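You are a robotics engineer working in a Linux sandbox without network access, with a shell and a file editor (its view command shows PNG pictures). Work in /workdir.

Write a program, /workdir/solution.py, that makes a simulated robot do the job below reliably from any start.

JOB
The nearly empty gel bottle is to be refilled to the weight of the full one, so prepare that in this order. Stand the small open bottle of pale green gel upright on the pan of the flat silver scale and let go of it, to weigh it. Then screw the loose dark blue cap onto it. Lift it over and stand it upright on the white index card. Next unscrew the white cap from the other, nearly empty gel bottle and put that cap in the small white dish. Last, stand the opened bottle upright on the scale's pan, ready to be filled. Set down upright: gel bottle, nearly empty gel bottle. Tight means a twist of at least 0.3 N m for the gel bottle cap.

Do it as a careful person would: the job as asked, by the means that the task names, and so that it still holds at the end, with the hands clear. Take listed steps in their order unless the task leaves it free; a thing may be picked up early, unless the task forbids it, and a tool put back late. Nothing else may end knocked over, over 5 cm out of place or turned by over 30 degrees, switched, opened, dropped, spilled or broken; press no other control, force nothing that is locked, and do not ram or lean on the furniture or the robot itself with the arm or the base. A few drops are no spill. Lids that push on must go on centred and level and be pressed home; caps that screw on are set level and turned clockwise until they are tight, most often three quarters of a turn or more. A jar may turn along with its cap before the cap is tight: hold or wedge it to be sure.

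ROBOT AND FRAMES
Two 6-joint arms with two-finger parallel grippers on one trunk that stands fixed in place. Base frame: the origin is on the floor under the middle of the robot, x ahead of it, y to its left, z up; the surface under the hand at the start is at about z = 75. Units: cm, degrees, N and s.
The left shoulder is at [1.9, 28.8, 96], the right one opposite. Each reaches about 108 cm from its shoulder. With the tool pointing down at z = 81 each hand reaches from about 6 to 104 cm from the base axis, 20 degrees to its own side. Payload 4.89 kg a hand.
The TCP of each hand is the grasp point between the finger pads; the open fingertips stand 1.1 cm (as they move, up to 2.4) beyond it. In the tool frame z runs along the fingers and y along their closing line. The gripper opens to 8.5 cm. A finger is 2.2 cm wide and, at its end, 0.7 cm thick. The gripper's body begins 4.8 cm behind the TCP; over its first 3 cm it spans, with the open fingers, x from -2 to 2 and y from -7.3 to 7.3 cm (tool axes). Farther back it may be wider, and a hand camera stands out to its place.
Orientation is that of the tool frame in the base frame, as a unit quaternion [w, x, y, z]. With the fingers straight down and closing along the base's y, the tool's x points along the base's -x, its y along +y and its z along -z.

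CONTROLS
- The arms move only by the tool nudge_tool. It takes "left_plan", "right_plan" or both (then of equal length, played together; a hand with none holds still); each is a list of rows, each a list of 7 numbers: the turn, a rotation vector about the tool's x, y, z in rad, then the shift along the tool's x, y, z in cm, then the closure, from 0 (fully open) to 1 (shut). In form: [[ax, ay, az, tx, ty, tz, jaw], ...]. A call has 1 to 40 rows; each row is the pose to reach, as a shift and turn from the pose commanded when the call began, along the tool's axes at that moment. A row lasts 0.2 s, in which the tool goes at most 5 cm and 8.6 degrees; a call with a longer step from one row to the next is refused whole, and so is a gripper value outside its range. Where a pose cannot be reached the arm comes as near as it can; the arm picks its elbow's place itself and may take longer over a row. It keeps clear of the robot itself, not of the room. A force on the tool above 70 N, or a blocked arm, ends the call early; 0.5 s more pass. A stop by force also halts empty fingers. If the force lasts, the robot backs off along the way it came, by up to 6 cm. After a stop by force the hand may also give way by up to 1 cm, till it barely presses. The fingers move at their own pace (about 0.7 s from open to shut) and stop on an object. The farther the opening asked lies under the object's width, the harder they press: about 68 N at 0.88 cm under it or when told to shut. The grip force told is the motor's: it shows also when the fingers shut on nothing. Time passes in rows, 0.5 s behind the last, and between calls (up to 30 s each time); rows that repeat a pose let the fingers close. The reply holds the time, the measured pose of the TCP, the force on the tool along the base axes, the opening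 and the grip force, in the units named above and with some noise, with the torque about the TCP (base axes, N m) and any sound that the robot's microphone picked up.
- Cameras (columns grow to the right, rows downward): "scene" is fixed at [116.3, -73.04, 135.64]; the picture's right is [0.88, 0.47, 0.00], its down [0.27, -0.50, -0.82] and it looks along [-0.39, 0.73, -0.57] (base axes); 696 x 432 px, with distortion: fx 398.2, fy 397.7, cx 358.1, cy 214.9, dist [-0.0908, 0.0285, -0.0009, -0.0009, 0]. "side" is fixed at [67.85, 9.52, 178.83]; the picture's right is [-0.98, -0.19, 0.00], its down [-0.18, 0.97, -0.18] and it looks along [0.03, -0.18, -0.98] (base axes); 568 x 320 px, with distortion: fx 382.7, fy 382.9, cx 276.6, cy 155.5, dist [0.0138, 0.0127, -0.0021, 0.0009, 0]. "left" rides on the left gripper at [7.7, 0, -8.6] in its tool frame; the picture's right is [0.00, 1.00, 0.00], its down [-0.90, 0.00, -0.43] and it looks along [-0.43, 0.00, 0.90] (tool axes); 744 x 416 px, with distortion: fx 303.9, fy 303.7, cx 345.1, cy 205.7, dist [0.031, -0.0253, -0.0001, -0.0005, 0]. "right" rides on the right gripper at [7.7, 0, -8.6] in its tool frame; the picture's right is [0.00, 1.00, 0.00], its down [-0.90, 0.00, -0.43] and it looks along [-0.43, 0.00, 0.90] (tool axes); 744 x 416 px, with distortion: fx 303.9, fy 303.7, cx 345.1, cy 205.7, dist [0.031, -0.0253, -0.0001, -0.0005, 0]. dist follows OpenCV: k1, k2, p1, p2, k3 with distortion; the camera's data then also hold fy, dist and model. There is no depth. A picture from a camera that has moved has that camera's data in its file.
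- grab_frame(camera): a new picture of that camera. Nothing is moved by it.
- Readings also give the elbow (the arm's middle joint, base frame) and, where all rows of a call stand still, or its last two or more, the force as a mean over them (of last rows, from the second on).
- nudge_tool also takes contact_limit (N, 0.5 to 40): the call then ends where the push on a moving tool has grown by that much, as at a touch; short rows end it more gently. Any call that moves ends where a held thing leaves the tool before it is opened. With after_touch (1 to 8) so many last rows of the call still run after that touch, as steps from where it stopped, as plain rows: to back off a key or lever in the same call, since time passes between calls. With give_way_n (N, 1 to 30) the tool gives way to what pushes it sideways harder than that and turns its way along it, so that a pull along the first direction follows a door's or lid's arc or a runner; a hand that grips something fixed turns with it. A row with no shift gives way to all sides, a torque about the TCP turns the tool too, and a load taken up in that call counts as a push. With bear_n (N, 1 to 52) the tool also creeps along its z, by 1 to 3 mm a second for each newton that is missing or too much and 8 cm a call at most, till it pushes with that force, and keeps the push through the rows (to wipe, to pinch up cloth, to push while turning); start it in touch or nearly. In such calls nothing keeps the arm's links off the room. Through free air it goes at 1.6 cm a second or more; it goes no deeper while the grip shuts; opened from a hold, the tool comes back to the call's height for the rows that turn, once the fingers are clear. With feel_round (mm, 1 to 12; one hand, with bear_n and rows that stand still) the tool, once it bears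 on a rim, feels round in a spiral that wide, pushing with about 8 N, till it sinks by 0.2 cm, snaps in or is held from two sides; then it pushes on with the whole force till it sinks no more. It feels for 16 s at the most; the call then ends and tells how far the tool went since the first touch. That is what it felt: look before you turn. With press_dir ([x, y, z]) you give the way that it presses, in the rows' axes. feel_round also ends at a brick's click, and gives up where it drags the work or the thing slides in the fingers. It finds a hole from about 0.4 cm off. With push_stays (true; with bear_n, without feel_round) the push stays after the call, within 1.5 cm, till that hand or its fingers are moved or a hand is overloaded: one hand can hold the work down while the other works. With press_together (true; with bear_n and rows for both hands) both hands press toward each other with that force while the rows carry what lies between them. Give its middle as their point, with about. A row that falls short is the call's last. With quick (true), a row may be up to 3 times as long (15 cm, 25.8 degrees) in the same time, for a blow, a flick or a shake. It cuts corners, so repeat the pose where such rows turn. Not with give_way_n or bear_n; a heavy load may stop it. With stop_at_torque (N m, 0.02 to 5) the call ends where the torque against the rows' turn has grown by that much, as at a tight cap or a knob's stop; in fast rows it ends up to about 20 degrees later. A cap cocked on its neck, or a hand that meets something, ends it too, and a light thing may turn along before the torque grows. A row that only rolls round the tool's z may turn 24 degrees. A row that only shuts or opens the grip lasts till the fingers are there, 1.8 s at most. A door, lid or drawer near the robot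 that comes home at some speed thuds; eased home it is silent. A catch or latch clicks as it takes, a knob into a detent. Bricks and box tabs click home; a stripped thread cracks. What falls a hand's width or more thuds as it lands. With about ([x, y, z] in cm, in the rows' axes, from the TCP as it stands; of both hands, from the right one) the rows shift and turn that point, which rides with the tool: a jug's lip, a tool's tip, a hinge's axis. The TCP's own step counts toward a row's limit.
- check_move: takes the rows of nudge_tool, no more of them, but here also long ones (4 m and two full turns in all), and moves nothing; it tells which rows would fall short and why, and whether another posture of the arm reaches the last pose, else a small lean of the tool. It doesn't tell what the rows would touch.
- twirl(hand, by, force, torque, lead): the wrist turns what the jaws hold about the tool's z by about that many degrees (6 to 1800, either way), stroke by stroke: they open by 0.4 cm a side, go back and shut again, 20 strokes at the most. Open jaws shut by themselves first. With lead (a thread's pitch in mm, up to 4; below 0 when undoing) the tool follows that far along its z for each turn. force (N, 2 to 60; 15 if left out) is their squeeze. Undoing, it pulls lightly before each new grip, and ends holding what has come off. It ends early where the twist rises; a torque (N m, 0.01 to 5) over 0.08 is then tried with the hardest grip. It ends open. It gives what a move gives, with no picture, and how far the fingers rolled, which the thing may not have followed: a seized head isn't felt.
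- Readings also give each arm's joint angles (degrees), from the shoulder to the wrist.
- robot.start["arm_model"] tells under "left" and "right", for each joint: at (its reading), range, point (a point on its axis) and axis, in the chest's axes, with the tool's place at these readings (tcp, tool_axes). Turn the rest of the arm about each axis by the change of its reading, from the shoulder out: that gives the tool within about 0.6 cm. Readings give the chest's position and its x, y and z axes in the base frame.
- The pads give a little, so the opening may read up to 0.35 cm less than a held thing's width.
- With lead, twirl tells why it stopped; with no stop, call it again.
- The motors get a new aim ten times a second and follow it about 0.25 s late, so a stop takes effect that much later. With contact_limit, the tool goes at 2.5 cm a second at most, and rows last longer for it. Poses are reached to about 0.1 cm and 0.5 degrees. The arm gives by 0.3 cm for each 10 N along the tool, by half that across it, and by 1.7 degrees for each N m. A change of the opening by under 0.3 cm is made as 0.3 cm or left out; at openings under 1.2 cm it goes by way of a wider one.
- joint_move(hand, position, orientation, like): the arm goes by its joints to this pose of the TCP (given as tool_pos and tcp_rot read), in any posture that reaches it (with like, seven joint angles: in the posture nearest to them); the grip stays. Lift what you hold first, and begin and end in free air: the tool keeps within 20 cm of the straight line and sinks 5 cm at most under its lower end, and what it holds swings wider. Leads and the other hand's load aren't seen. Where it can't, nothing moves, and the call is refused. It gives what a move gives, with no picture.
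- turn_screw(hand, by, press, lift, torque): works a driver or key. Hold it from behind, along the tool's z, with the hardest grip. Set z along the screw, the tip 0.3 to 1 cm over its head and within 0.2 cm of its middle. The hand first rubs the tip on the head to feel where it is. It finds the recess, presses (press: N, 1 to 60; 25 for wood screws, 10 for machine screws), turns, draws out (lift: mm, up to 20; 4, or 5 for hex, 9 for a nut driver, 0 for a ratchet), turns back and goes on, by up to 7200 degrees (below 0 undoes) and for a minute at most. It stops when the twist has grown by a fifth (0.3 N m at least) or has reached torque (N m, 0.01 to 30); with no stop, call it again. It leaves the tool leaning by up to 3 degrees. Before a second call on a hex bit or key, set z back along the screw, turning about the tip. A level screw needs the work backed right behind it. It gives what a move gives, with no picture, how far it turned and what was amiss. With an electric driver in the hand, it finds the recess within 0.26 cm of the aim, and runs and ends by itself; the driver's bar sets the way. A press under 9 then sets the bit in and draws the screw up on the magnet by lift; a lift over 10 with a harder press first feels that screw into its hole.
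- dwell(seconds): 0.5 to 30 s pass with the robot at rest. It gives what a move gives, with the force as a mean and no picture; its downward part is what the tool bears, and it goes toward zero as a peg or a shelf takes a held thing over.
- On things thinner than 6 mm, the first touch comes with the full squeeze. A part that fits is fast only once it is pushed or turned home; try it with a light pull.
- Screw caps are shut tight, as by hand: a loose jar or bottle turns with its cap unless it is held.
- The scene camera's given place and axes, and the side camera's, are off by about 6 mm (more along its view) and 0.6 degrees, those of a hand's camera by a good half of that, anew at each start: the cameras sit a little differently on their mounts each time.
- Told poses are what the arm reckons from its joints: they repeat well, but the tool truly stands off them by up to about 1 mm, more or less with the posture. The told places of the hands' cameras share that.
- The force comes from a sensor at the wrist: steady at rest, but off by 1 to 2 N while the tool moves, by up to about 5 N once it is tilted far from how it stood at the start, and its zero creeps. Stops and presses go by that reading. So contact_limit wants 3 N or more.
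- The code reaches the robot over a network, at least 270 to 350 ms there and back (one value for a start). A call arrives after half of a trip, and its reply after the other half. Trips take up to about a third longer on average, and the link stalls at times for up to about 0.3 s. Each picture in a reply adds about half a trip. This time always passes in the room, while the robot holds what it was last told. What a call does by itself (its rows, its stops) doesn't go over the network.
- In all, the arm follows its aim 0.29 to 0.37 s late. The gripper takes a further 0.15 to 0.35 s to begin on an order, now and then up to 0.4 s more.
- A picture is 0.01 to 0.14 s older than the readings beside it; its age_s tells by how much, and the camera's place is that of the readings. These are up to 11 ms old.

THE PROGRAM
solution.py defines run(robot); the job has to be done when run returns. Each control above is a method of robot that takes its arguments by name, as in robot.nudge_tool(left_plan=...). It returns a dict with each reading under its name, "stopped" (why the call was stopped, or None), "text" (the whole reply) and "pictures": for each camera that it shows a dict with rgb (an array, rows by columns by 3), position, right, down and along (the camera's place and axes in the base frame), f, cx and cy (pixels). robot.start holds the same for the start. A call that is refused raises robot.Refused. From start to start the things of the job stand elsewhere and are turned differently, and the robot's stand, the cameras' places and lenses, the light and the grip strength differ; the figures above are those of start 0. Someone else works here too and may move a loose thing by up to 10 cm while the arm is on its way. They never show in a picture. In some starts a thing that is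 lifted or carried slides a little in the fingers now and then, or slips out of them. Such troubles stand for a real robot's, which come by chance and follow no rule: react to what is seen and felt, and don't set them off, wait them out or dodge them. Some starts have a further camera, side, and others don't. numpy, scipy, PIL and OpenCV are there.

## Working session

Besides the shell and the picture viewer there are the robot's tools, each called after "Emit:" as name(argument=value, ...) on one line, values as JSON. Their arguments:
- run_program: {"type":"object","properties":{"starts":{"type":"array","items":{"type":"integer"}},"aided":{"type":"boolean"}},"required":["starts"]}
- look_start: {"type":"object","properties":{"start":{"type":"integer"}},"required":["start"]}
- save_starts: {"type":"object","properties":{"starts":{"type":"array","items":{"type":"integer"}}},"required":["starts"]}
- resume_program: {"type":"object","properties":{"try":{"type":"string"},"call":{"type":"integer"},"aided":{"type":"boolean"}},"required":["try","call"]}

Start 0 reads:
clock: 0.0
left_tool_pos: [54.55, 12.91, 112.11]
left_tcp_rot: [0.0, 0.0, 1.0, 0.0]
left_wrist_force: [0.0, 0.0, 0.0]
left_wrist_torque: [0.0, 0.0, 0.0]
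left_gripper_width: 8.52
left_grasp_force: 0.0
left_joint angles: [17.2, 7.9, 0.0, 84.8, 92.6, 90.0, 17.2]
left_elbow: [11.39, 39.61, 138.11]
right_tool_pos: [69.32, -31.75, 101.94]
right_tcp_rot: [0.0, 0.001, 1.0, 0.0]
right_wrist_force: [0.0, 0.0, 0.0]
right_wrist_torque: [0.0, 0.0, 0.0]
right_gripper_width: 8.52
right_grasp_force: 0.1
right_joint angles: [-2.9, 20.3, 0.0, 84.1, 104.4, 90.0, -2.8]
right_elbow: [20.81, -42.0, 135.91]
chest position: [-0.01, 0.0, 96.03]
chest axes: [[1.0, -0.0002, 0.0], [0.0002, 1.0, 0.0], [0.0, 0.0, 1.0]]
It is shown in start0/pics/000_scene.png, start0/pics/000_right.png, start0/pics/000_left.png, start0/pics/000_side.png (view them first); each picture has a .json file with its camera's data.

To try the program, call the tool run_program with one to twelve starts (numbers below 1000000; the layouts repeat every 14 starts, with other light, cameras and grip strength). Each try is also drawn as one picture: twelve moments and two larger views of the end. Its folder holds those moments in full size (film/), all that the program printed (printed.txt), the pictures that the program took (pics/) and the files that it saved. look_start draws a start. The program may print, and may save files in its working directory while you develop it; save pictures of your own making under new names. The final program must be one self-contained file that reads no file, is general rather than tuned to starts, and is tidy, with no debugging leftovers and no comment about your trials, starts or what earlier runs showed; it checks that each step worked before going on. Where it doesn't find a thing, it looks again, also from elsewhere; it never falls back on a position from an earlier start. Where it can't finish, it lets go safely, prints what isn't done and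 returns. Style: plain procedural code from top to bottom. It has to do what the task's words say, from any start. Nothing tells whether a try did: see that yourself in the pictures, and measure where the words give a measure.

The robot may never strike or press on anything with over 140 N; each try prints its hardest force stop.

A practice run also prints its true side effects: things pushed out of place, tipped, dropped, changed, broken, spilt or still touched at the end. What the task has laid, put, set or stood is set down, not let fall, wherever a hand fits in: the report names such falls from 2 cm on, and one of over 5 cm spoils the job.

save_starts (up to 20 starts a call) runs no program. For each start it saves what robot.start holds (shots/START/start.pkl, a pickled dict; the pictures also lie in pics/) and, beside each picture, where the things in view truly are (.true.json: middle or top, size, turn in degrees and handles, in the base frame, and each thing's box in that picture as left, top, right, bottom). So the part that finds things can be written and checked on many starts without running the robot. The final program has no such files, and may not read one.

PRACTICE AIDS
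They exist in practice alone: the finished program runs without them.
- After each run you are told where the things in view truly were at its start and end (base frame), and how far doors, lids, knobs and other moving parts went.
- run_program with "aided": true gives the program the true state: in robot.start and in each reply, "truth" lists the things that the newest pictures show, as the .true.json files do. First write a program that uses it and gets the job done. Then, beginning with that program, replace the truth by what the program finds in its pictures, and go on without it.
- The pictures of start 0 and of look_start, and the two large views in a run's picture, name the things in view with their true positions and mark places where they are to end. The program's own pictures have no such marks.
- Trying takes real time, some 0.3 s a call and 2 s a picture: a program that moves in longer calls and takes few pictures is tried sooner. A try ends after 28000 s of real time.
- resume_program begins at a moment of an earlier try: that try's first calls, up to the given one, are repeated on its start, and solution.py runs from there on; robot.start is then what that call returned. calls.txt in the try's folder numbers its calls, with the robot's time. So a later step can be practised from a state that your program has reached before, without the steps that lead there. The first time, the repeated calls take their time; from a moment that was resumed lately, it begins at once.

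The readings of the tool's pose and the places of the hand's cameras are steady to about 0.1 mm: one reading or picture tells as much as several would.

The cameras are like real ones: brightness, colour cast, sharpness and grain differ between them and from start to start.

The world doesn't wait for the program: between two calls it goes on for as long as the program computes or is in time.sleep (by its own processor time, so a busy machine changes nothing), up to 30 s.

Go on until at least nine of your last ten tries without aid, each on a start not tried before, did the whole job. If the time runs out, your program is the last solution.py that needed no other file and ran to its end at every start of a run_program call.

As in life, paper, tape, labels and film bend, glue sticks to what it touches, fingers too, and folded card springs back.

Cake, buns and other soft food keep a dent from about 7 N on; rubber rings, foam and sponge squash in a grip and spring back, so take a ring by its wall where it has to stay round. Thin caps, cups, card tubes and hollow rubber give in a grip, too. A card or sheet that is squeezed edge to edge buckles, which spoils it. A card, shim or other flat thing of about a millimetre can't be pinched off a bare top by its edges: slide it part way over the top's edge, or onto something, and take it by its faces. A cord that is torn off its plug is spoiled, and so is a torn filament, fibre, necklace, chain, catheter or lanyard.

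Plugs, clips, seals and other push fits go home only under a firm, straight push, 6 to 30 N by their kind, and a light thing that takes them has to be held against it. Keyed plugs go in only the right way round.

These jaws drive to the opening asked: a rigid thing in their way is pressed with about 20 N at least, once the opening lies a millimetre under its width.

```bash
cd /workdir; ls -laR . | head -50; cat start0/pics/*.json; nproc; python3 -V; pip list 2>/dev/null | head -50
```

```text
.:
total 16
drwxr-xr-x  4 agent agent 4096 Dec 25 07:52 .
drwxr-xr-x 22 root  root  4096 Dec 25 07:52 ..
drwxr-xr-x  2 agent agent 4096 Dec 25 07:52 pics
drwxr-xr-x  3 agent agent 4096 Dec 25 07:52 start0

./pics:
total 8
drwxr-xr-x 2 agent agent 4096 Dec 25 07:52 .
drwxr-xr-x 4 agent agent 4096 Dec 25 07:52 ..

./start0:
total 12
drwxr-xr-x 3 agent agent 4096 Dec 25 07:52 .
drwxr-xr-x 4 agent agent 4096 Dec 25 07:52 ..
drwxr-xr-x 2 agent agent 4096 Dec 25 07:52 pics

./start0/pics:
total 1516
drwxr-xr-x 2 agent agent   4096 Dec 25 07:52 .
drwxr-xr-x 3 agent agent   4096 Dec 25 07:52 ..
-rw-r--r-- 1 agent agent    272 Jan  1  1970 000_left.json
-rw-r--r-- 1 agent agent 342042 Jan  1  1970 000_left.png
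-rw-r--r-- 1 agent agent    275 Jan  1  1970 000_right.json
-rw-r--r-- 1 agent agent 464702 Jan  1  1970 000_right.png
-rw-r--r-- 1 agent agent    276 Jan  1  1970 000_scene.json
-rw-r--r-- 1 agent agent 425006 Jan  1  1970 000_scene.png
-rw-r--r-- 1 agent agent    270 Jan  1  1970 000_side.json
-rw-r--r-- 1 agent agent 289807 Jan  1  1970 000_side.png
{"position": [46.8, 12.9, 120.67], "right": [0.0011, 1.0, -0.0007], "down": [0.9026, -0.0007, 0.4304], "along": [0.4304, -0.0011, -0.9026], "f": 303.9, "cx": 345.1, "cy": 205.7, "fy": 303.7, "dist": [0.031, -0.0253, -0.0001, -0.0005, 0], "model": "radial", "age_s": 0.035}{"position": [61.61, -31.73, 110.55], "right": [0.0023, 1.0, -0.0004], "down": [0.9024, -0.0019, 0.4308], "along": [0.4308, -0.0013, -0.9024], "f": 303.9, "cx": 345.1, "cy": 205.7, "fy": 303.7, "dist": [0.031, -0.0253, -0.0001, -0.0005, 0], "model": "radial", "age_s": 0.028}{"position": [116.3, -73.04, 135.64], "right": [0.8833, 0.4689, 0.0], "down": [0.2675, -0.5039, -0.8213], "along": [-0.3851, 0.7254, -0.5705], "f": 398.2, "cx": 358.1, "cy": 214.9, "fy": 397.7, "dist": [-0.0908, 0.0285, -0.0009, -0.0009, 0], "model": "radial", "age_s": 0.073}{"position": [67.85, 9.52, 178.83], "right": [-0.9824, -0.1867, 0.0], "down": [-0.1836, 0.966, -0.1821], "along": [0.034, -0.1789, -0.9833], "f": 382.7, "cx": 276.6, "cy": 155.5, "fy": 382.9, "dist": [0.0138, 0.0127, -0.0021, 0.0009, 0], "model": "radial", "age_s": 0.1}2
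Python 3.13.15
```

View /workdir/start0/pics/000_scene.png

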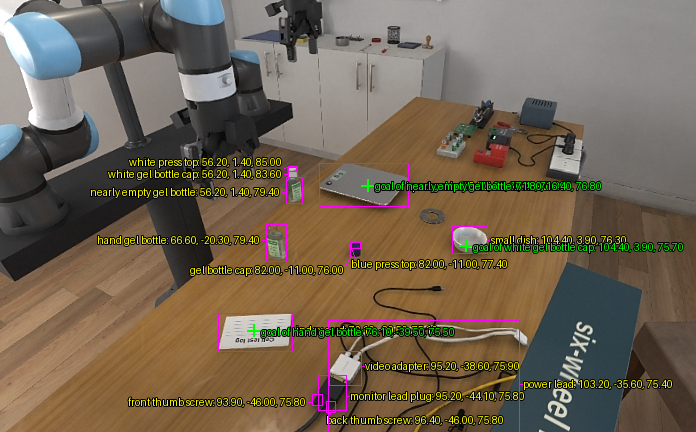

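View /workdir/start0/pics/000_right.png

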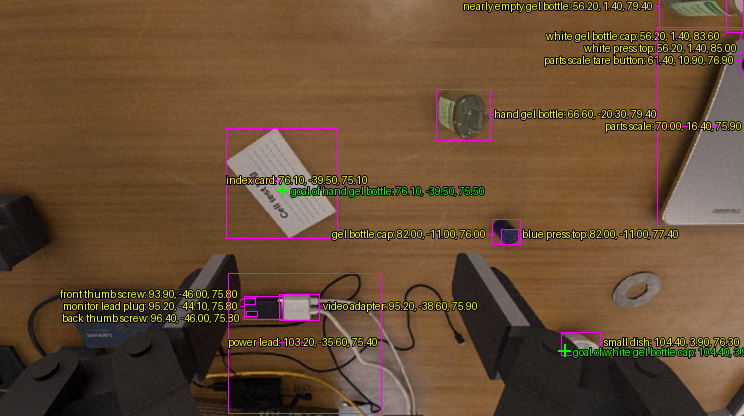

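View /workdir/start0/pics/000_left.png

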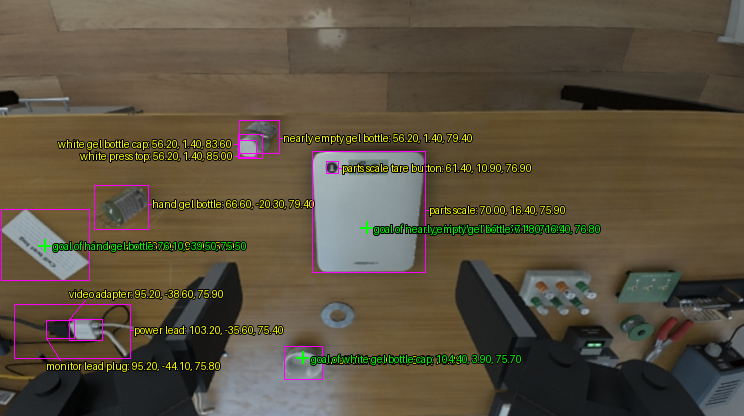

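View /workdir/start0/pics/000_side.png

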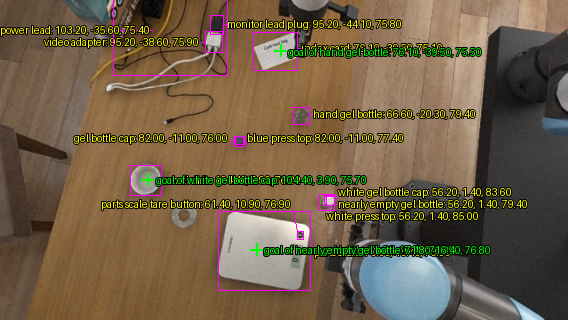

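Emit:
save_starts(starts=[0,1,2,3,4,5,6,7,8,9,10,11,12,13,14,15,16,17,18,19])

```text
shots/0: start.pkl, pics/000_scene.true.json, pics/000_right.true.json, pics/000_left.true.json, pics/000_side.true.json
shots/1: start.pkl, pics/000_scene.true.json, pics/000_right.true.json, pics/000_left.true.json, pics/000_side.true.json
shots/2: start.pkl, pics/000_scene.true.json, pics/000_right.true.json, pics/000_left.true.json, pics/000_side.true.json
shots/3: start.pkl, pics/000_scene.true.json, pics/000_right.true.json, pics/000_left.true.json, pics/000_side.true.json
shots/4: start.pkl, pics/000_scene.true.json, pics/000_right.true.json, pics/000_left.true.json, pics/000_side.true.json
shots/5: start.pkl, pics/000_scene.true.json, pics/000_right.true.json, pics/000_left.true.json, pics/000_side.true.json
shots/6: start.pkl, pics/000_scene.true.json, pics/000_right.true.json, pics/000_left.true.json, pics/000_side.true.json
shots/7: start.pkl, pics/000_scene.true.json, pics/000_right.true.json, pics/000_left.true.json, pics/000_side.true.json
shots/8: start.pkl, pics/000_scene.true.json, pics/000_right.true.json, pics/000_left.true.json, pics/000_side.true.json
shots/9: start.pkl, pics/000_scene.true.json, pics/000_right.true.json, pics/000_left.true.json, pics/000_side.true.json
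shots/10: start.pkl, pics/000_scene.true.json, pics/000_right.true.json, pics/000_left.true.json, pics/000_side.true.json
shots/11: start.pkl, pics/000_scene.true.json, pics/000_right.true.json, pics/000_left.true.json, pics/000_side.true.json
shots/12: start.pkl, pics/000_scene.true.json, pics/000_right.true.json, pics/000_left.true.json, pics/000_side.true.json
shots/13: start.pkl, pics/000_scene.true.json, pics/000_right.true.json, pics/000_left.true.json, pics/000_side.true.json
shots/14: start.pkl, pics/000_scene.true.json, pics/000_right.true.json, pics/000_left.true.json, pics/000_side.true.json
shots/15: start.pkl, pics/000_scene.true.json, pics/000_right.true.json, pics/000_left.true.json, pics/000_side.true.json
shots/16: start.pkl, pics/000_scene.true.json, pics/000_right.true.json, pics/000_left.true.json, pics/000_side.true.json
shots/17: start.pkl, pics/000_scene.true.json, pics/000_right.true.json, pics/000_left.true.json, pics/000_side.true.json
shots/18: start.pkl, pics/000_scene.true.json, pics/000_right.true.json, pics/000_left.true.json, pics/000_side.true.json
shots/19: start.pkl, pics/000_scene.true.json, pics/000_right.true.json, pics/000_left.true.json, pics/000_side.true.json
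```

```bash
cd /workdir; ls shots/0 shots/0/pics; cat shots/0/pics/000_scene.true.json; echo; python3 -c "
import pickle
s=pickle.load(open('shots/0/start.pkl','rb'))
for k,v in s.items():
    if k=='pictures':
        for c,p in v.items(): print(c,{a:(b if a!='rgb' else b.shape) for a,b in p.items()})
    else: print(k,':',v)
"; python3 -c "
import cv2, scipy, numpy; print(cv2.__version__, scipy.__version__, numpy.__version__)"; python3 -c "import matplotlib; print('mpl')"; python3 -c "import sklearn; print('skl')"; python3 -c "import torch; print('torch')"; free -g; which gcc g++ cc
```

```text
shots/0:
pics
start.pkl

shots/0/pics:
000_left.json
000_left.png
000_left.true.json
000_right.json
000_right.png
000_right.true.json
000_scene.json
000_scene.png
000_scene.true.json
000_side.json
000_side.png
000_side.true.json
{"time_s": 0.0, "things": [{"name": "hand gel bottle", "centre": [66.6, -20.3, 79.4], "size": [3.8, 2.5, 8.9], "yaw": 8.0, "tilt": 0, "foot_top_z": [75.0, 83.9], "box": [266, 224, 286, 261]}, {"name": "parts scale pan", "top": [71.8, 16.4, 76.8], "size": [14.6, 14.0], "yaw": -90.0}, {"name": "index card", "centre": [76.1, -39.5, 75.1], "size": [12.7, 7.6, 0.2], "yaw": -148.0, "tilt": 0, "foot_top_z": [75.0, 75.2], "box": [218, 313, 292, 351]}, {"name": "nearly empty gel bottle", "centre": [56.2, 1.4, 79.4], "size": [3.8, 2.5, 8.9], "yaw": 70.0, "tilt": 0, "foot_top_z": [75.0, 83.9], "box": [286, 177, 302, 203]}, {"name": "white gel bottle cap", "centre": [56.2, 1.4, 83.6], "size": [2.3, 2.3, 2.0], "yaw": 70.0, "tilt": 0, "foot_top_z": [82.6, 84.6], "box": [288, 166, 297, 179]}, {"name": "small dish", "centre": [104.4, 3.9, 76.3], "size": [8.0, 7.8, 2.7], "yaw": 71.0, "tilt": 0, "foot_top_z": [75.0, 77.7], "box": [452, 226, 487, 253]}, {"name": "white press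 top", "centre": [56.2, 1.4, 85.0], "handles": [[56.9, 1.2, 85.2]], "moves": "turns", "axis": [0.34, 0.94, 0.0], "pivot": [56.2, 1.4, 84.9], "now": 0.0, "shut_open": [0.0, 20.0], "box": [288, 167, 296, 171]}, {"name": "blue press top", "centre": [82.0, -11.0, 77.4], "handles": [[81.3, -11.0, 77.6]], "moves": "turns", "axis": [0.0, -1.0, 0.0], "pivot": [82.0, -11.0, 77.3], "now": 0.0, "shut_open": [0.0, 20.0], "box": [351, 242, 360, 248]}, {"name": "gel bottle cap", "centre": [82.0, -11.0, 76.0], "size": [2.3, 2.3, 2.0], "yaw": -90.0, "tilt": 0, "foot_top_z": [75.0, 76.9], "box": [350, 242, 361, 257]}, {"name": "parts scale tare button", "centre": [61.4, 10.9, 76.9], "handles": [[61.4, 10.9, 77.1]], "moves": "slides", "axis": [0.0, 0.0, -1.0], "now": -0.0, "shut_open": [0.0, 0.2]}, {"name": "video adapter", "centre": [95.2, -38.6, 75.9], "size": [4.0, 1.6, 6.2], "yaw": 0.0, "tilt": 90, "foot_top_z": [75.0, 76.7], "box": [329, 351, 361, 385]}, {"name": "monitor lead plug", "centre": [95.2, -44.1, 75.8], "size": [3.4, 1.6, 5.7], "yaw": 0.0, "tilt": 90, "foot_top_z": [75.0, 76.6], "box": [318, 375, 346, 410]}, {"name": "front thumb screw", "centre": [93.9, -46.0, 75.8], "handles": [[93.9, -46.2, 75.8]], "moves": "turns", "axis": [0.0, -1.0, -0.01], "pivot": [93.9, -46.1, 75.8], "now": 0.0, "shut_open": [0.0, 720.0], "box": [312, 394, 322, 405]}, {"name": "parts scale", "centre": [70.0, 16.4, 75.9], "size": [17.0, 22.0, 1.8], "yaw": -90.0, "tilt": 0, "foot_top_z": [75.0, 76.8], "box": [319, 163, 408, 206]}, {"name": "back thumb screw", "centre": [96.4, -46.0, 75.8], "handles": [[96.4, -46.2, 75.8]], "moves": "turns", "axis": [0.0, -1.0, -0.01], "pivot": [96.4, -46.1, 75.8], "now": 0.0, "shut_open": [0.0, 720.0], "box": [326, 401, 335, 412]}, {"name": "power lead", "centre": [103.2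, -35.6, 75.4], "corners": [[121.7, -27.0, 75.2], [120.4, -25.8, 75.8], [89.7, -30.2, 75.2], [99.5, -56.0, 75.8]], "top_z": 76.4, "box": [328, 320, 519, 447]}]}
stopped : None
text : clock: 0.0
left_tool_pos: [54.55, 12.91, 112.11]
left_tcp_rot: [0.0, 0.0, 1.0, 0.0]
left_wrist_force: [0.0, 0.0, 0.0]
left_wrist_torque: [0.0, 0.0, 0.0]
left_gripper_width: 8.52
left_grasp_force: 0.0
left_joint angles: [17.2, 7.9, 0.0, 84.8, 92.6, 90.0, 17.2]
left_elbow: [11.39, 39.61, 138.11]
right_tool_pos: [69.32, -31.75, 101.94]
right_tcp_rot: [0.0, 0.001, 1.0, 0.0]
right_wrist_force: [0.0, 0.0, 0.0]
right_wrist_torque: [0.0, 0.0, 0.0]
right_gripper_width: 8.52
right_grasp_force: 0.1
right_joint angles: [-2.9, 20.3, 0.0, 84.1, 104.4, 90.0, -2.8]
right_elbow: [20.81, -42.0, 135.91]
chest position: [-0.01, 0.0, 96.03]
chest axes: [[1.0, -0.0002, 0.0], [0.0002, 1.0, 0.0], [0.0, 0.0, 1.0]]
clock : 0.0
left_tool_pos : [54.55, 12.91, 112.11]
left_tcp_rot : [0.0, 0.0, 1.0, 0.0]
left_wrist_force : [0.0, 0.0, 0.0]
left_wrist_torque : [0.0, 0.0, 0.0]
left_gripper_width : 8.52
left_grasp_force : 0.0
left_joint angles : [17.2, 7.9, 0.0, 84.8, 92.6, 90.0, 17.2]
left_elbow : [11.39, 39.61, 138.11]
right_tool_pos : [69.32, -31.75, 101.94]
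right_tcp_rot : [0.0, 0.001, 1.0, 0.0]
right_wrist_force : [0.0, 0.0, 0.0]
right_wrist_torque : [0.0, 0.0, 0.0]
right_gripper_width : 8.52
right_grasp_force : 0.1
right_joint angles : [-2.9, 20.3, 0.0, 84.1, 104.4, 90.0, -2.8]
right_elbow : [20.81, -42.0, 135.91]
chest position : [-0.01, 0.0, 96.03]
chest axes : [[1.0, -0.0002, 0.0], [0.0002, 1.0, 0.0], [0.0, 0.0, 1.0]]
scene {'position': array([116.3 , -73.04, 135.64]), 'right': array([0.8833, 0.4689, 0.    ]), 'down': array([ 0.2675, -0.5039, -0.8213]), 'along': array([-0.3851,  0.7254, -0.5705]), 'f': 398.2, 'cx': 358.1, 'cy': 214.9, 'fy': 397.7, 'dist': array([-0.0908,  0.0285, -0.0009, -0.0009,  0.    ]), 'model': 'radial', 'age_s': 0.073, 'rgb': (432, 696, 3)}
right {'position': array([ 61.61, -31.73, 110.55]), 'right': array([ 2.3e-03,  1.0e+00, -4.0e-04]), 'down': array([ 0.9024, -0.0019,  0.4308]), 'along': array([ 0.4308, -0.0013, -0.9024]), 'f': 303.9, 'cx': 345.1, 'cy': 205.7, 'fy': 303.7, 'dist': array([ 0.031 , -0.0253, -0.0001, -0.0005,  0.    ]), 'model': 'radial', 'age_s': 0.028, 'rgb': (416, 744, 3)}
left {'position': array([ 46.8 ,  12.9 , 120.67]), 'right': array([ 1.1e-03,  1.0e+00, -7.0e-04]), 'down': array([ 9.026e-01, -7.000e-04,  4.304e-01]), 'along': array([ 0.4304, -0.0011, -0.9026]), 'f': 303.9, 'cx': 345.1, 'cy': 205.7, 'fy': 303.7, 'dist': array([ 0.031 , -0.0253, -0.0001, -0.0005,  0.    ]), 'model': 'radial', 'age_s': 0.035, 'rgb': (416, 744, 3)}
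side {'position': array([ 67.85,   9.52, 178.83]), 'right': array([-0.9824, -0.1867,  0.    ]), 'down': array([-0.1836,  0.966 , -0.1821]), 'along': array([ 0.034 , -0.1789, -0.9833]), 'f': 382.7, 'cx': 276.6, 'cy': 155.5, 'fy': 382.9, 'dist': array([ 0.0138,  0.0127, -0.0021,  0.0009,  0.    ]), 'model': 'radial', 'age_s': 0.1, 'rgb': (320, 568, 3)}
arm_model : {'left': {'at': [17.23, 7.88, 0.0, 84.77, 92.65, 89.99, 17.24], 'range': [[-170.0, 170.0], [-95.0, 112.0], [0.0, 0.0], [2.0, 164.0], [-66.0, 273.0], [-170.0, 170.0], [-175.0, 175.0]], 'point': [[6.0, 42.0, 0.0], [1.91, 28.82, 0.0], [1.91, 28.82, 0.0], [11.36, 39.61, 42.1], [48.76, 28.01, 40.29], [45.0, 15.88, 40.29], [54.55, 12.92, 30.29]], 'axis': [[0.0, 0.0, -1.0], [0.2961, 0.9551, 0.0], [0.0, 0.0, 0.0], [0.2961, 0.9551, 0.0], [-0.2961, -0.9551, 0.0], [0.9551, -0.2961, 0.0], [0.0001, 0.0002, 1.0]], 'slides': [False, False, False, False, False, False, False], 'tcp': [54.55, 12.91, 16.08], 'tool_axes': [[-1.0, -0.0002, 0.0001], [-0.0002, 1.0, -0.0002], [-0.0001, -0.0002, -1.0]]}, 'right': {'at': [-2.86, 20.32, 0.0, 84.06, 104.37, 90.01, -2.8], 'range': [[-170.0, 170.0], [-95.0, 112.0], [0.0, 0.0], [2.0, 164.0], [-66.0, 273.0], [-170.0, 170.0], [-175.0, 175.0]], 'point': [[6.0, -42.0, 0.0], [6.69, -28.22, 0.0], [6.69, -28.22, 0.0], [20.77, -42.04, 39.86], [58.7, -43.93, 30.13], [59.33, -31.25, 30.13], [69.32, -31.75, 20.12]], 'axis': [[0.0, 0.0, 1.0], [0.0499, 0.9988, 0.0], [0.0, 0.0, 0.0], [0.0499, 0.9988, 0.0], [-0.0499, -0.9988, 0.0], [-0.9988, 0.0499, 0.0001], [-0.0001, -0.0002, -1.0]], 'slides': [False, False, False, False, False, False, False], 'tcp': [69.32, -31.75, 5.92], 'tool_axes': [[-1.0, 0.001, 0.0001], [0.001, 1.0, -0.0002], [-0.0001, -0.0002, -1.0]]}}
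4.12.0 1.16.1 2.3.5
               total        used        free      shared  buff/cache   available
Mem:               3           0           3           0           0           3
Swap:              0           0           0Traceback (most recent call last):
  File "<string>", line 1, in <module>
    import matplotlib; print('mpl')
    ^^^^^^^^^^^^^^^^^
ModuleNotFoundError: No module named 'matplotlib'
Traceback (most recent call last):
  File "<string>", line 1, in <module>
    import sklearn; print('skl')
    ^^^^^^^^^^^^^^
ModuleNotFoundError: No module named 'sklearn'
Traceback (most recent call last):
  File "<string>", line 1, in <module>
    import torch; print('torch')
    ^^^^^^^^^^^^
ModuleNotFoundError: No module named 'torch'
which: no gcc in (/usr/local/sbin:/usr/local/bin:/usr/sbin:/usr/bin:/sbin:/bin)
which: no g++ in (/usr/local/sbin:/usr/local/bin:/usr/sbin:/usr/bin:/sbin:/bin)
which: no cc in (/usr/local/sbin:/usr/local/bin:/usr/sbin:/usr/bin:/sbin:/bin)
```

```bash
cd /workdir; mkdir -p dev; cat > dev/util.py <<'E'
import pickle, json, glob, os, numpy as np, cv2
def load(s):
    return pickle.load(open(f'/workdir/shots/{s}/start.pkl','rb'))
def truth(s):
    T={}
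    for f in glob.glob(f'/workdir/shots/{s}/pics/*.true.json'):
        for t in json.load(open(f))['things']:
            T.setdefault(t['name'],t)
    return T
E
cd dev; python3 -c "
from util import *
for s in range(20):
    S=load(s);T=truth(s)
    print('---',s,list(S['pictures']),'L',S['left_tool_pos'],S['left_tcp_rot'],'R',S['right_tool_pos'],S['right_tcp_rot'], S['chest position'])
    for n in ['hand gel bottle','nearly empty gel bottle','gel bottle cap','white gel bottle cap','index card','small dish','parts scale','parts scale pan']:
        t=T.get(n)
        if t: print('   ',n,t.get('centre',t.get('top')),t['size'],t['yaw'],t.get('tilt'),t.get('foot_top_z'))
        else: print('   ',n,'MISSING')
"
```

```text
--- 0 ['scene', 'right', 'left', 'side'] L [54.55, 12.91, 112.11] [0.0, 0.0, 1.0, 0.0] R [69.32, -31.75, 101.94] [0.0, 0.001, 1.0, 0.0] [-0.01, 0.0, 96.03]
    hand gel bottle [66.6, -20.3, 79.4] [3.8, 2.5, 8.9] 8.0 0 [75.0, 83.9]
    nearly empty gel bottle [56.2, 1.4, 79.4] [3.8, 2.5, 8.9] 70.0 0 [75.0, 83.9]
    gel bottle cap [82.0, -11.0, 76.0] [2.3, 2.3, 2.0] -90.0 0 [75.0, 76.9]
    white gel bottle cap [56.2, 1.4, 83.6] [2.3, 2.3, 2.0] 70.0 0 [82.6, 84.6]
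    index card [76.1, -39.5, 75.1] [12.7, 7.6, 0.2] -148.0 0 [75.0, 75.2]
    small dish [104.4, 3.9, 76.3] [8.0, 7.8, 2.7] 71.0 0 [75.0, 77.7]
    parts scale [70.0, 16.4, 75.9] [17.0, 22.0, 1.8] -90.0 0 [75.0, 76.8]
    parts scale pan [71.8, 16.4, 76.8] [14.6, 14.0] -90.0 None None
--- 1 ['scene', 'right', 'left', 'side'] L [52.99, 18.37, 110.1] [0.0, 0.0, 1.0, 0.0] R [53.82, -15.62, 108.84] [0.0, 0.0, 1.0, 0.001] [0.01, -0.02, 96.02]
    hand gel bottle [74.4, 7.1, 79.4] [3.8, 2.5, 8.9] -138.0 0 [75.0, 83.9]
    nearly empty gel bottle [57.9, -1.7, 79.4] [3.8, 2.5, 8.9] 108.0 0 [75.0, 83.9]
    gel bottle cap [82.0, -16.0, 76.0] [2.3, 2.3, 2.0] -90.0 0 [75.0, 76.9]
    white gel bottle cap [57.9, -1.7, 83.6] [2.3, 2.3, 2.0] 108.0 0 [82.6, 84.6]
    index card [76.1, -5.0, 75.1] [12.7, 7.6, 0.2] -31.0 0 [75.0, 75.2]
    small dish [94.2, -4.4, 76.3] [8.0, 7.8, 2.7] 144.0 0 [75.0, 77.7]
    parts scale [70.0, 24.0, 75.9] [17.0, 22.0, 1.8] -90.0 0 [75.0, 76.8]
    parts scale pan [71.8, 24.0, 76.8] [14.6, 14.0] -90.0 None None
--- 2 ['scene', 'right', 'left', 'side'] L [57.58, 14.75, 109.48] [0.0, 0.0, 1.0, 0.0] R [61.32, -28.79, 109.82] [0.0, 0.0, 1.0, 0.0] [-0.0, -0.0, 96.0]
    hand gel bottle [58.0, -1.9, 79.4] [3.8, 2.5, 8.9] 124.0 0 [75.0, 83.9]
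    nearly empty gel bottle [66.1, -17.0, 79.4] [3.8, 2.5, 8.9] 100.0 0 [75.0, 83.9]
    gel bottle cap [77.0, -11.0, 76.0] [2.3, 2.3, 2.0] -90.0 0 [75.0, 76.9]
    white gel bottle cap [66.1, -17.0, 83.6] [2.3, 2.3, 2.0] 100.0 0 [82.6, 84.6]
    index card [62.4, -44.1, 75.1] [12.7, 7.6, 0.2] -154.0 0 [75.0, 75.2]
    small dish [90.2, 5.7, 76.3] [8.0, 7.8, 2.7] 69.0 0 [75.0, 77.7]
    parts scale [57.8, 25.0, 75.9] [17.0, 22.0, 1.8] -90.0 0 [75.0, 76.8]
    parts scale pan [59.6, 25.0, 76.8] [14.6, 14.0] -90.0 None None
--- 3 ['scene', 'right', 'left', 'side'] L [51.36, 22.48, 106.33] [0.0, 0.001, 1.0, 0.0] R [54.41, -13.35, 109.17] [0.0, 0.0, 1.0, 0.001] [-0.02, 0.0, 96.02]
    hand gel bottle [70.7, 7.0, 79.4] [3.8, 2.5, 8.9] -97.0 0 [75.0, 83.9]
    nearly empty gel bottle [56.9, 13.4, 79.4] [3.8, 2.5, 8.9] 6.0 0 [75.0, 83.9]
    gel bottle cap [82.0, -11.0, 76.0] [2.3, 2.3, 2.0] -90.0 0 [75.0, 76.9]
    white gel bottle cap [56.9, 13.4, 83.6] [2.3, 2.3, 2.0] 6.0 0 [82.6, 84.6]
    index card [66.3, -16.1, 75.1] [12.7, 7.6, 0.2] -138.0 0 [75.0, 75.2]
    small dish [81.6, 3.3, 76.3] [8.0, 7.8, 2.7] -101.0 0 [75.0, 77.7]
    parts scale [70.0, 31.3, 75.9] [17.0, 22.0, 1.8] -90.0 0 [75.0, 76.8]
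    parts scale pan [71.8, 31.3, 76.8] [14.6, 14.0] -90.0 None None
--- 4 ['scene', 'right', 'left', 'side'] L [59.97, 11.11, 105.67] [0.001, 0.0, 1.0, 0.0] R [55.65, -56.19, 101.78] [0.001, 0.0, 1.0, 0.0] [-0.01, 0.02, 96.0]
    hand gel bottle [77.1, -38.7, 79.4] [3.8, 2.5, 8.9] 175.0 0 [75.0, 83.9]
    nearly empty gel bottle [73.5, -26.1, 79.4] [3.8, 2.5, 8.9] -157.0 0 [75.0, 83.9]
    gel bottle cap MISSING
    white gel bottle cap [73.5, -26.1, 83.6] [2.3, 2.3, 2.0] -157.0 0 [82.6, 84.6]
    index card [64.0, -47.5, 75.1] [12.7, 7.6, 0.2] 36.0 0 [75.0, 75.2]
    small dish [101.1, -0.8, 76.3] [8.0, 7.8, 2.7] 73.0 0 [75.0, 77.7]
    parts scale [70.0, 10.1, 75.9] [17.0, 22.0, 1.8] -90.0 0 [75.0, 76.8]
    parts scale pan [71.8, 10.1, 76.8] [14.6, 14.0] -90.0 None None
--- 5 ['scene', 'right', 'left', 'side'] L [55.28, 29.92, 109.27] [0.0, 0.0, 1.0, 0.001] R [57.13, -22.71, 103.28] [0.0, 0.0, 1.0, 0.0] [0.0, -0.0, 95.99]
    hand gel bottle [64.2, 14.1, 79.4] [3.8, 2.5, 8.9] -44.0 0 [75.0, 83.9]
    nearly empty gel bottle [50.7, -3.2, 79.4] [3.8, 2.5, 8.9] -165.0 0 [75.0, 83.9]
    gel bottle cap [77.0, -11.0, 76.0] [2.3, 2.3, 2.0] -90.0 0 [75.0, 76.9]
    white gel bottle cap [50.7, -3.2, 83.6] [2.3, 2.3, 2.0] -165.0 0 [82.6, 84.6]
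    index card [69.0, -4.2, 75.1] [12.7, 7.6, 0.2] 101.0 0 [75.0, 75.2]
    small dish [93.0, 3.4, 76.3] [8.0, 7.8, 2.7] 98.0 0 [75.0, 77.7]
    parts scale [65.0, 32.1, 75.9] [17.0, 22.0, 1.8] -90.0 0 [75.0, 76.8]
    parts scale pan [66.8, 32.1, 76.8] [14.6, 14.0] -90.0 None None
--- 6 ['scene', 'right', 'left', 'side'] L [54.18, 14.4, 105.88] [-0.001, 0.0, 1.0, 0.0] R [64.11, -35.33, 103.59] [0.0, 0.0, 1.0, 0.0] [-0.01, 0.0, 96.02]
    hand gel bottle [62.5, -13.8, 79.4] [3.8, 2.5, 8.9] -177.0 0 [75.0, 83.9]
    nearly empty gel bottle [57.6, -6.7, 79.4] [3.8, 2.5, 8.9] -80.0 0 [75.0, 83.9]
    gel bottle cap [82.0, -16.0, 76.0] [2.3, 2.3, 2.0] -90.0 0 [75.0, 76.9]
    white gel bottle cap [57.6, -6.7, 83.6] [2.3, 2.3, 2.0] -80.0 0 [82.6, 84.6]
    index card [74.3, -30.1, 75.1] [12.7, 7.6, 0.2] 158.0 0 [75.0, 75.2]
    small dish [87.6, -3.8, 76.3] [8.0, 7.8, 2.7] -142.0 0 [75.0, 77.7]
    parts scale [74.8, 20.0, 75.9] [17.0, 22.0, 1.8] -90.0 0 [75.0, 76.8]
    parts scale pan [76.6, 20.0, 76.8] [14.6, 14.0] -90.0 None None
--- 7 ['scene', 'right', 'left', 'side'] L [59.36, 22.61, 111.44] [0.0, 0.0, 1.0, 0.0] R [53.8, -26.71, 108.31] [0.0, 0.0, 1.0, -0.001] [0.01, -0.01, 96.01]
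    hand gel bottle [74.9, -18.0, 79.4] [3.8, 2.5, 8.9] -9.0 0 [75.0, 83.9]
    nearly empty gel bottle [82.1, -10.9, 79.4] [3.8, 2.5, 8.9] 92.0 0 [75.0, 83.9]
    gel bottle cap MISSING
    white gel bottle cap [82.1, -10.9, 83.6] [2.3, 2.3, 2.0] 92.0 0 [82.6, 84.6]
    index card [65.3, -6.1, 75.1] [12.7, 7.6, 0.2] -30.0 0 [75.0, 75.2]
    small dish [102.0, 5.0, 76.3] [8.0, 7.8, 2.7] 161.0 0 [75.0, 77.7]
    parts scale [69.8, 25.0, 75.9] [17.0, 22.0, 1.8] -90.0 0 [75.0, 76.8]
    parts scale pan [71.6, 25.0, 76.8] [14.6, 14.0] -90.0 None None
--- 8 ['scene', 'right', 'left', 'side'] L [51.34, 22.46, 105.24] [-0.001, 0.0, 1.0, 0.0] R [60.72, -37.02, 104.51] [0.0, 0.0, 1.0, -0.001] [-0.01, -0.01, 96.0]
    hand gel bottle [62.6, -12.0, 79.4] [3.8, 2.5, 8.9] -41.0 0 [75.0, 83.9]
    nearly empty gel bottle [73.2, -6.1, 79.4] [3.8, 2.5, 8.9] 26.0 0 [75.0, 83.9]
    gel bottle cap MISSING
    white gel bottle cap [73.2, -6.1, 83.6] [2.3, 2.3, 2.0] 26.0 0 [82.6, 84.6]
    index card [79.8, -32.3, 75.1] [12.7, 7.6, 0.2] -169.0 0 [75.0, 75.2]
    small dish [95.8, 7.0, 76.3] [8.0, 7.8, 2.7] -131.0 0 [75.0, 77.7]
    parts scale [82.2, 25.0, 75.9] [17.0, 22.0, 1.8] -90.0 0 [75.0, 76.8]
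    parts scale pan [84.0, 25.0, 76.8] [14.6, 14.0] -90.0 None None
--- 9 ['scene', 'right', 'left', 'side'] L [54.16, 14.52, 110.88] [0.0, 0.0, 1.0, 0.0] R [51.8, -31.94, 101.69] [0.0, 0.0, 1.0, 0.0] [-0.01, 0.01, 95.99]
    hand gel bottle [71.5, -18.0, 79.4] [3.8, 2.5, 8.9] -84.0 0 [75.0, 83.9]
    nearly empty gel bottle [62.7, 3.3, 79.4] [3.8, 2.5, 8.9] 154.0 0 [75.0, 83.9]
    gel bottle cap [77.0, -11.0, 76.0] [2.3, 2.3, 2.0] -90.0 0 [75.0, 76.9]
    white gel bottle cap [62.7, 3.3, 83.6] [2.3, 2.3, 2.0] 154.0 0 [82.6, 84.6]
    index card [74.0, -27.3, 75.1] [12.7, 7.6, 0.2] -44.0 0 [75.0, 75.2]
    small dish [100.1, 13.4, 76.3] [8.0, 7.8, 2.7] -28.0 0 [75.0, 77.7]
    parts scale [65.0, 20.4, 75.9] [17.0, 22.0, 1.8] -90.0 0 [75.0, 76.8]
    parts scale pan [66.8, 20.4, 76.8] [14.6, 14.0] -90.0 None None
--- 10 ['scene', 'right', 'left', 'side'] L [58.28, 21.2, 111.25] [0.001, 0.0, 1.0, -0.001] R [56.82, -22.3, 108.72] [0.0, 0.0, 1.0, 0.0] [0.0, -0.02, 95.99]
    hand gel bottle [63.5, 0.3, 79.4] [3.8, 2.5, 8.9] 19.0 0 [75.0, 83.9]
    nearly empty gel bottle [70.2, 1.5, 79.4] [3.8, 2.5, 8.9] 32.0 0 [75.0, 83.9]
    gel bottle cap [87.0, -16.0, 76.0] [2.3, 2.3, 2.0] -90.0 0 [75.0, 76.9]
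    white gel bottle cap [70.2, 1.5, 83.6] [2.3, 2.3, 2.0] 32.0 0 [82.6, 84.6]
    index card [74.2, -27.9, 75.1] [12.7, 7.6, 0.2] -156.0 0 [75.0, 75.2]
    small dish [91.1, -7.4, 76.3] [8.0, 7.8, 2.7] -74.0 0 [75.0, 77.7]
    parts scale [75.0, 25.9, 75.9] [17.0, 22.0, 1.8] -90.0 0 [75.0, 76.8]
    parts scale pan [76.8, 25.9, 76.8] [14.6, 14.0] -90.0 None None
--- 11 ['scene', 'right', 'left', 'side'] L [65.27, 20.19, 103.6] [0.0, 0.001, 1.0, 0.0] R [51.65, -29.55, 110.62] [0.0, 0.0, 1.0, 0.0] [0.01, -0.0, 95.99]
    hand gel bottle [72.6, 2.5, 79.4] [3.8, 2.5, 8.9] 154.0 0 [75.0, 83.9]
    nearly empty gel bottle [54.8, -0.1, 79.4] [3.8, 2.5, 8.9] 162.0 0 [75.0, 83.9]
    gel bottle cap MISSING
    white gel bottle cap [54.8, -0.1, 83.6] [2.3, 2.3, 2.0] 162.0 0 [82.6, 84.6]
    index card [55.3, -26.5, 75.1] [12.7, 7.6, 0.2] -110.0 0 [75.0, 75.2]
    small dish [95.7, 6.2, 76.3] [8.0, 7.8, 2.7] -6.0 0 [75.0, 77.7]
    parts scale [59.3, 15.0, 75.9] [17.0, 22.0, 1.8] -90.0 0 [75.0, 76.8]
    parts scale pan [61.1, 15.0, 76.8] [14.6, 14.0] -90.0 None None
--- 12 ['scene', 'right', 'left', 'side'] L [55.63, 7.11, 103.4] [0.0, 0.0, 1.0, 0.0] R [62.82, -49.27, 109.2] [0.0, 0.0, 1.0, 0.0] [0.01, 0.01, 95.99]
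    hand gel bottle [71.7, -9.0, 79.4] [3.8, 2.5, 8.9] 113.0 0 [75.0, 83.9]
    nearly empty gel bottle [68.4, -26.8, 79.4] [3.8, 2.5, 8.9] -168.0 0 [75.0, 83.9]
    gel bottle cap [77.0, -21.0, 76.0] [2.3, 2.3, 2.0] -90.0 0 [75.0, 76.9]
    white gel bottle cap [68.4, -26.8, 83.6] [2.3, 2.3, 2.0] -168.0 0 [82.6, 84.6]
    index card [55.8, -23.5, 75.1] [12.7, 7.6, 0.2] 112.0 0 [75.0, 75.2]
    small dish [89.9, -11.1, 76.3] [8.0, 7.8, 2.7] -94.0 0 [75.0, 77.7]
    parts scale [69.1, 15.0, 75.9] [17.0, 22.0, 1.8] -90.0 0 [75.0, 76.8]
    parts scale pan [70.9, 15.0, 76.8] [14.6, 14.0] -90.0 None None
--- 13 ['scene', 'right', 'left', 'side'] L [60.76, 21.3, 109.09] [0.0, 0.0, 1.0, 0.0] R [66.26, -34.54, 108.07] [0.0, -0.001, 1.0, 0.0] [-0.01, -0.01, 96.0]
    hand gel bottle [71.0, -7.0, 79.4] [3.8, 2.5, 8.9] 19.0 0 [75.0, 83.9]
    nearly empty gel bottle [54.4, 11.1, 79.4] [3.8, 2.5, 8.9] 136.0 0 [75.0, 83.9]
    gel bottle cap [77.0, -16.0, 76.0] [2.3, 2.3, 2.0] -90.0 0 [75.0, 76.9]
    white gel bottle cap [54.4, 11.1, 83.6] [2.3, 2.3, 2.0] 136.0 0 [82.6, 84.6]
    index card [65.9, -47.6, 75.1] [12.7, 7.6, 0.2] 48.0 0 [75.0, 75.2]
    small dish [95.7, -7.9, 76.3] [8.0, 7.8, 2.7] 118.0 0 [75.0, 77.7]
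    parts scale [73.0, 20.0, 75.9] [17.0, 22.0, 1.8] -90.0 0 [75.0, 76.8]
    parts scale pan [74.8, 20.0, 76.8] [14.6, 14.0] -90.0 None None
--- 14 ['scene', 'right', 'left', 'side'] L [55.05, 10.68, 106.08] [0.0, 0.0, 1.0, 0.0] R [67.65, -33.37, 105.58] [0.0, 0.0, 1.0, 0.0] [-0.0, 0.01, 96.0]
    hand gel bottle [66.6, -20.3, 79.4] [3.8, 2.5, 8.9] 8.0 0 [75.0, 83.9]
    nearly empty gel bottle [56.2, 1.4, 79.4] [3.8, 2.5, 8.9] 70.0 0 [75.0, 83.9]
    gel bottle cap [82.0, -11.0, 76.0] [2.3, 2.3, 2.0] -90.0 0 [75.0, 76.9]
    white gel bottle cap [56.2, 1.4, 83.6] [2.3, 2.3, 2.0] 70.0 0 [82.6, 84.6]
    index card [76.1, -39.5, 75.1] [12.7, 7.6, 0.2] -148.0 0 [75.0, 75.2]
    small dish [104.4, 3.9, 76.3] [8.0, 7.8, 2.7] 71.0 0 [75.0, 77.7]
    parts scale [70.0, 16.4, 75.9] [17.0, 22.0, 1.8] -90.0 0 [75.0, 76.8]
    parts scale pan [71.8, 16.4, 76.8] [14.6, 14.0] -90.0 None None
--- 15 ['scene', 'right', 'left', 'side'] L [52.21, 20.37, 112.5] [0.0, -0.001, 1.0, -0.001] R [51.91, -21.08, 112.09] [0.001, 0.0, 1.0, 0.001] [-0.0, 0.0, 95.98]
    hand gel bottle [74.4, 7.1, 79.4] [3.8, 2.5, 8.9] -138.0 0 [75.0, 83.9]
    nearly empty gel bottle [57.9, -1.7, 79.4] [3.8, 2.5, 8.9] 108.0 0 [75.0, 83.9]
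    gel bottle cap MISSING
    white gel bottle cap [57.9, -1.7, 83.6] [2.3, 2.3, 2.0] 108.0 0 [82.6, 84.6]
    index card [76.1, -5.0, 75.1] [12.7, 7.6, 0.2] -31.0 0 [75.0, 75.2]
    small dish [94.2, -4.4, 76.3] [8.0, 7.8, 2.7] 144.0 0 [75.0, 77.7]
    parts scale [70.0, 24.0, 75.9] [17.0, 22.0, 1.8] -90.0 0 [75.0, 76.8]
    parts scale pan [71.8, 24.0, 76.8] [14.6, 14.0] -90.0 None None
--- 16 ['scene', 'right', 'left', 'side'] L [52.92, 18.44, 110.69] [0.0, 0.0, 1.0, 0.0] R [60.39, -29.85, 105.53] [0.0, 0.0, 1.0, 0.0] [-0.01, -0.01, 96.0]
    hand gel bottle [58.0, -1.9, 79.4] [3.8, 2.5, 8.9] 124.0 0 [75.0, 83.9]
    nearly empty gel bottle [66.1, -17.0, 79.4] [3.8, 2.5, 8.9] 100.0 0 [75.0, 83.9]
    gel bottle cap [77.0, -11.0, 76.0] [2.3, 2.3, 2.0] -90.0 0 [75.0, 76.9]
    white gel bottle cap [66.1, -17.0, 83.6] [2.3, 2.3, 2.0] 100.0 0 [82.6, 84.6]
    index card [62.4, -44.1, 75.1] [12.7, 7.6, 0.2] -154.0 0 [75.0, 75.2]
    small dish [90.2, 5.7, 76.3] [8.0, 7.8, 2.7] 69.0 0 [75.0, 77.7]
    parts scale [57.8, 25.0, 75.9] [17.0, 22.0, 1.8] -90.0 0 [75.0, 76.8]
    parts scale pan [59.6, 25.0, 76.8] [14.6, 14.0] -90.0 None None
--- 17 ['scene', 'right', 'left', 'side'] L [63.26, 29.25, 110.21] [0.001, 0.001, 1.0, 0.0] R [52.44, -19.55, 111.85] [-0.001, 0.0, 1.0, 0.0] [0.0, 0.01, 95.99]
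    hand gel bottle [70.7, 7.0, 79.4] [3.8, 2.5, 8.9] -97.0 0 [75.0, 83.9]
    nearly empty gel bottle [56.9, 13.4, 79.4] [3.8, 2.5, 8.9] 6.0 0 [75.0, 83.9]
    gel bottle cap MISSING
    white gel bottle cap [56.9, 13.4, 83.6] [2.3, 2.3, 2.0] 6.0 0 [82.6, 84.6]
    index card [66.3, -16.1, 75.1] [12.7, 7.6, 0.2] -138.0 0 [75.0, 75.2]
    small dish [81.6, 3.3, 76.3] [8.0, 7.8, 2.7] -101.0 0 [75.0, 77.7]
    parts scale [70.0, 31.3, 75.9] [17.0, 22.0, 1.8] -90.0 0 [75.0, 76.8]
    parts scale pan [71.8, 31.3, 76.8] [14.6, 14.0] -90.0 None None
--- 18 ['scene', 'right', 'left', 'side'] L [55.72, 6.12, 106.64] [0.0, 0.0, 1.0, 0.0] R [53.35, -42.41, 103.19] [0.001, 0.0, 1.0, -0.001] [0.01, -0.01, 95.99]
    hand gel bottle [77.1, -38.7, 79.4] [3.8, 2.5, 8.9] 175.0 0 [75.0, 83.9]
    nearly empty gel bottle [73.5, -26.1, 79.4] [3.8, 2.5, 8.9] -157.0 0 [75.0, 83.9]
    gel bottle cap MISSING
    white gel bottle cap [73.5, -26.1, 83.6] [2.3, 2.3, 2.0] -157.0 0 [82.6, 84.6]
    index card [64.0, -47.5, 75.1] [12.7, 7.6, 0.2] 36.0 0 [75.0, 75.2]
    small dish [101.1, -0.8, 76.3] [8.0, 7.8, 2.7] 73.0 0 [75.0, 77.7]
    parts scale [70.0, 10.1, 75.9] [17.0, 22.0, 1.8] -90.0 0 [75.0, 76.8]
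    parts scale pan [71.8, 10.1, 76.8] [14.6, 14.0] -90.0 None None
--- 19 ['scene', 'right', 'left', 'side'] L [60.65, 27.01, 107.07] [0.0, 0.0, 1.0, 0.0] R [53.94, -15.2, 105.93] [0.0, 0.0, 1.0, 0.0] [-0.01, -0.02, 96.0]
    hand gel bottle [64.2, 14.1, 79.4] [3.8, 2.5, 8.9] -44.0 0 [75.0, 83.9]
    nearly empty gel bottle [50.7, -3.2, 79.4] [3.8, 2.5, 8.9] -165.0 0 [75.0, 83.9]
    gel bottle cap [77.0, -11.0, 76.0] [2.3, 2.3, 2.0] -90.0 0 [75.0, 76.9]
    white gel bottle cap [50.7, -3.2, 83.6] [2.3, 2.3, 2.0] -165.0 0 [82.6, 84.6]
    index card [69.0, -4.2, 75.1] [12.7, 7.6, 0.2] 101.0 0 [75.0, 75.2]
    small dish [93.0, 3.4, 76.3] [8.0, 7.8, 2.7] 98.0 0 [75.0, 77.7]
    parts scale [65.0, 32.1, 75.9] [17.0, 22.0, 1.8] -90.0 0 [75.0, 76.8]
    parts scale pan [66.8, 32.1, 76.8] [14.6, 14.0] -90.0 None None
```

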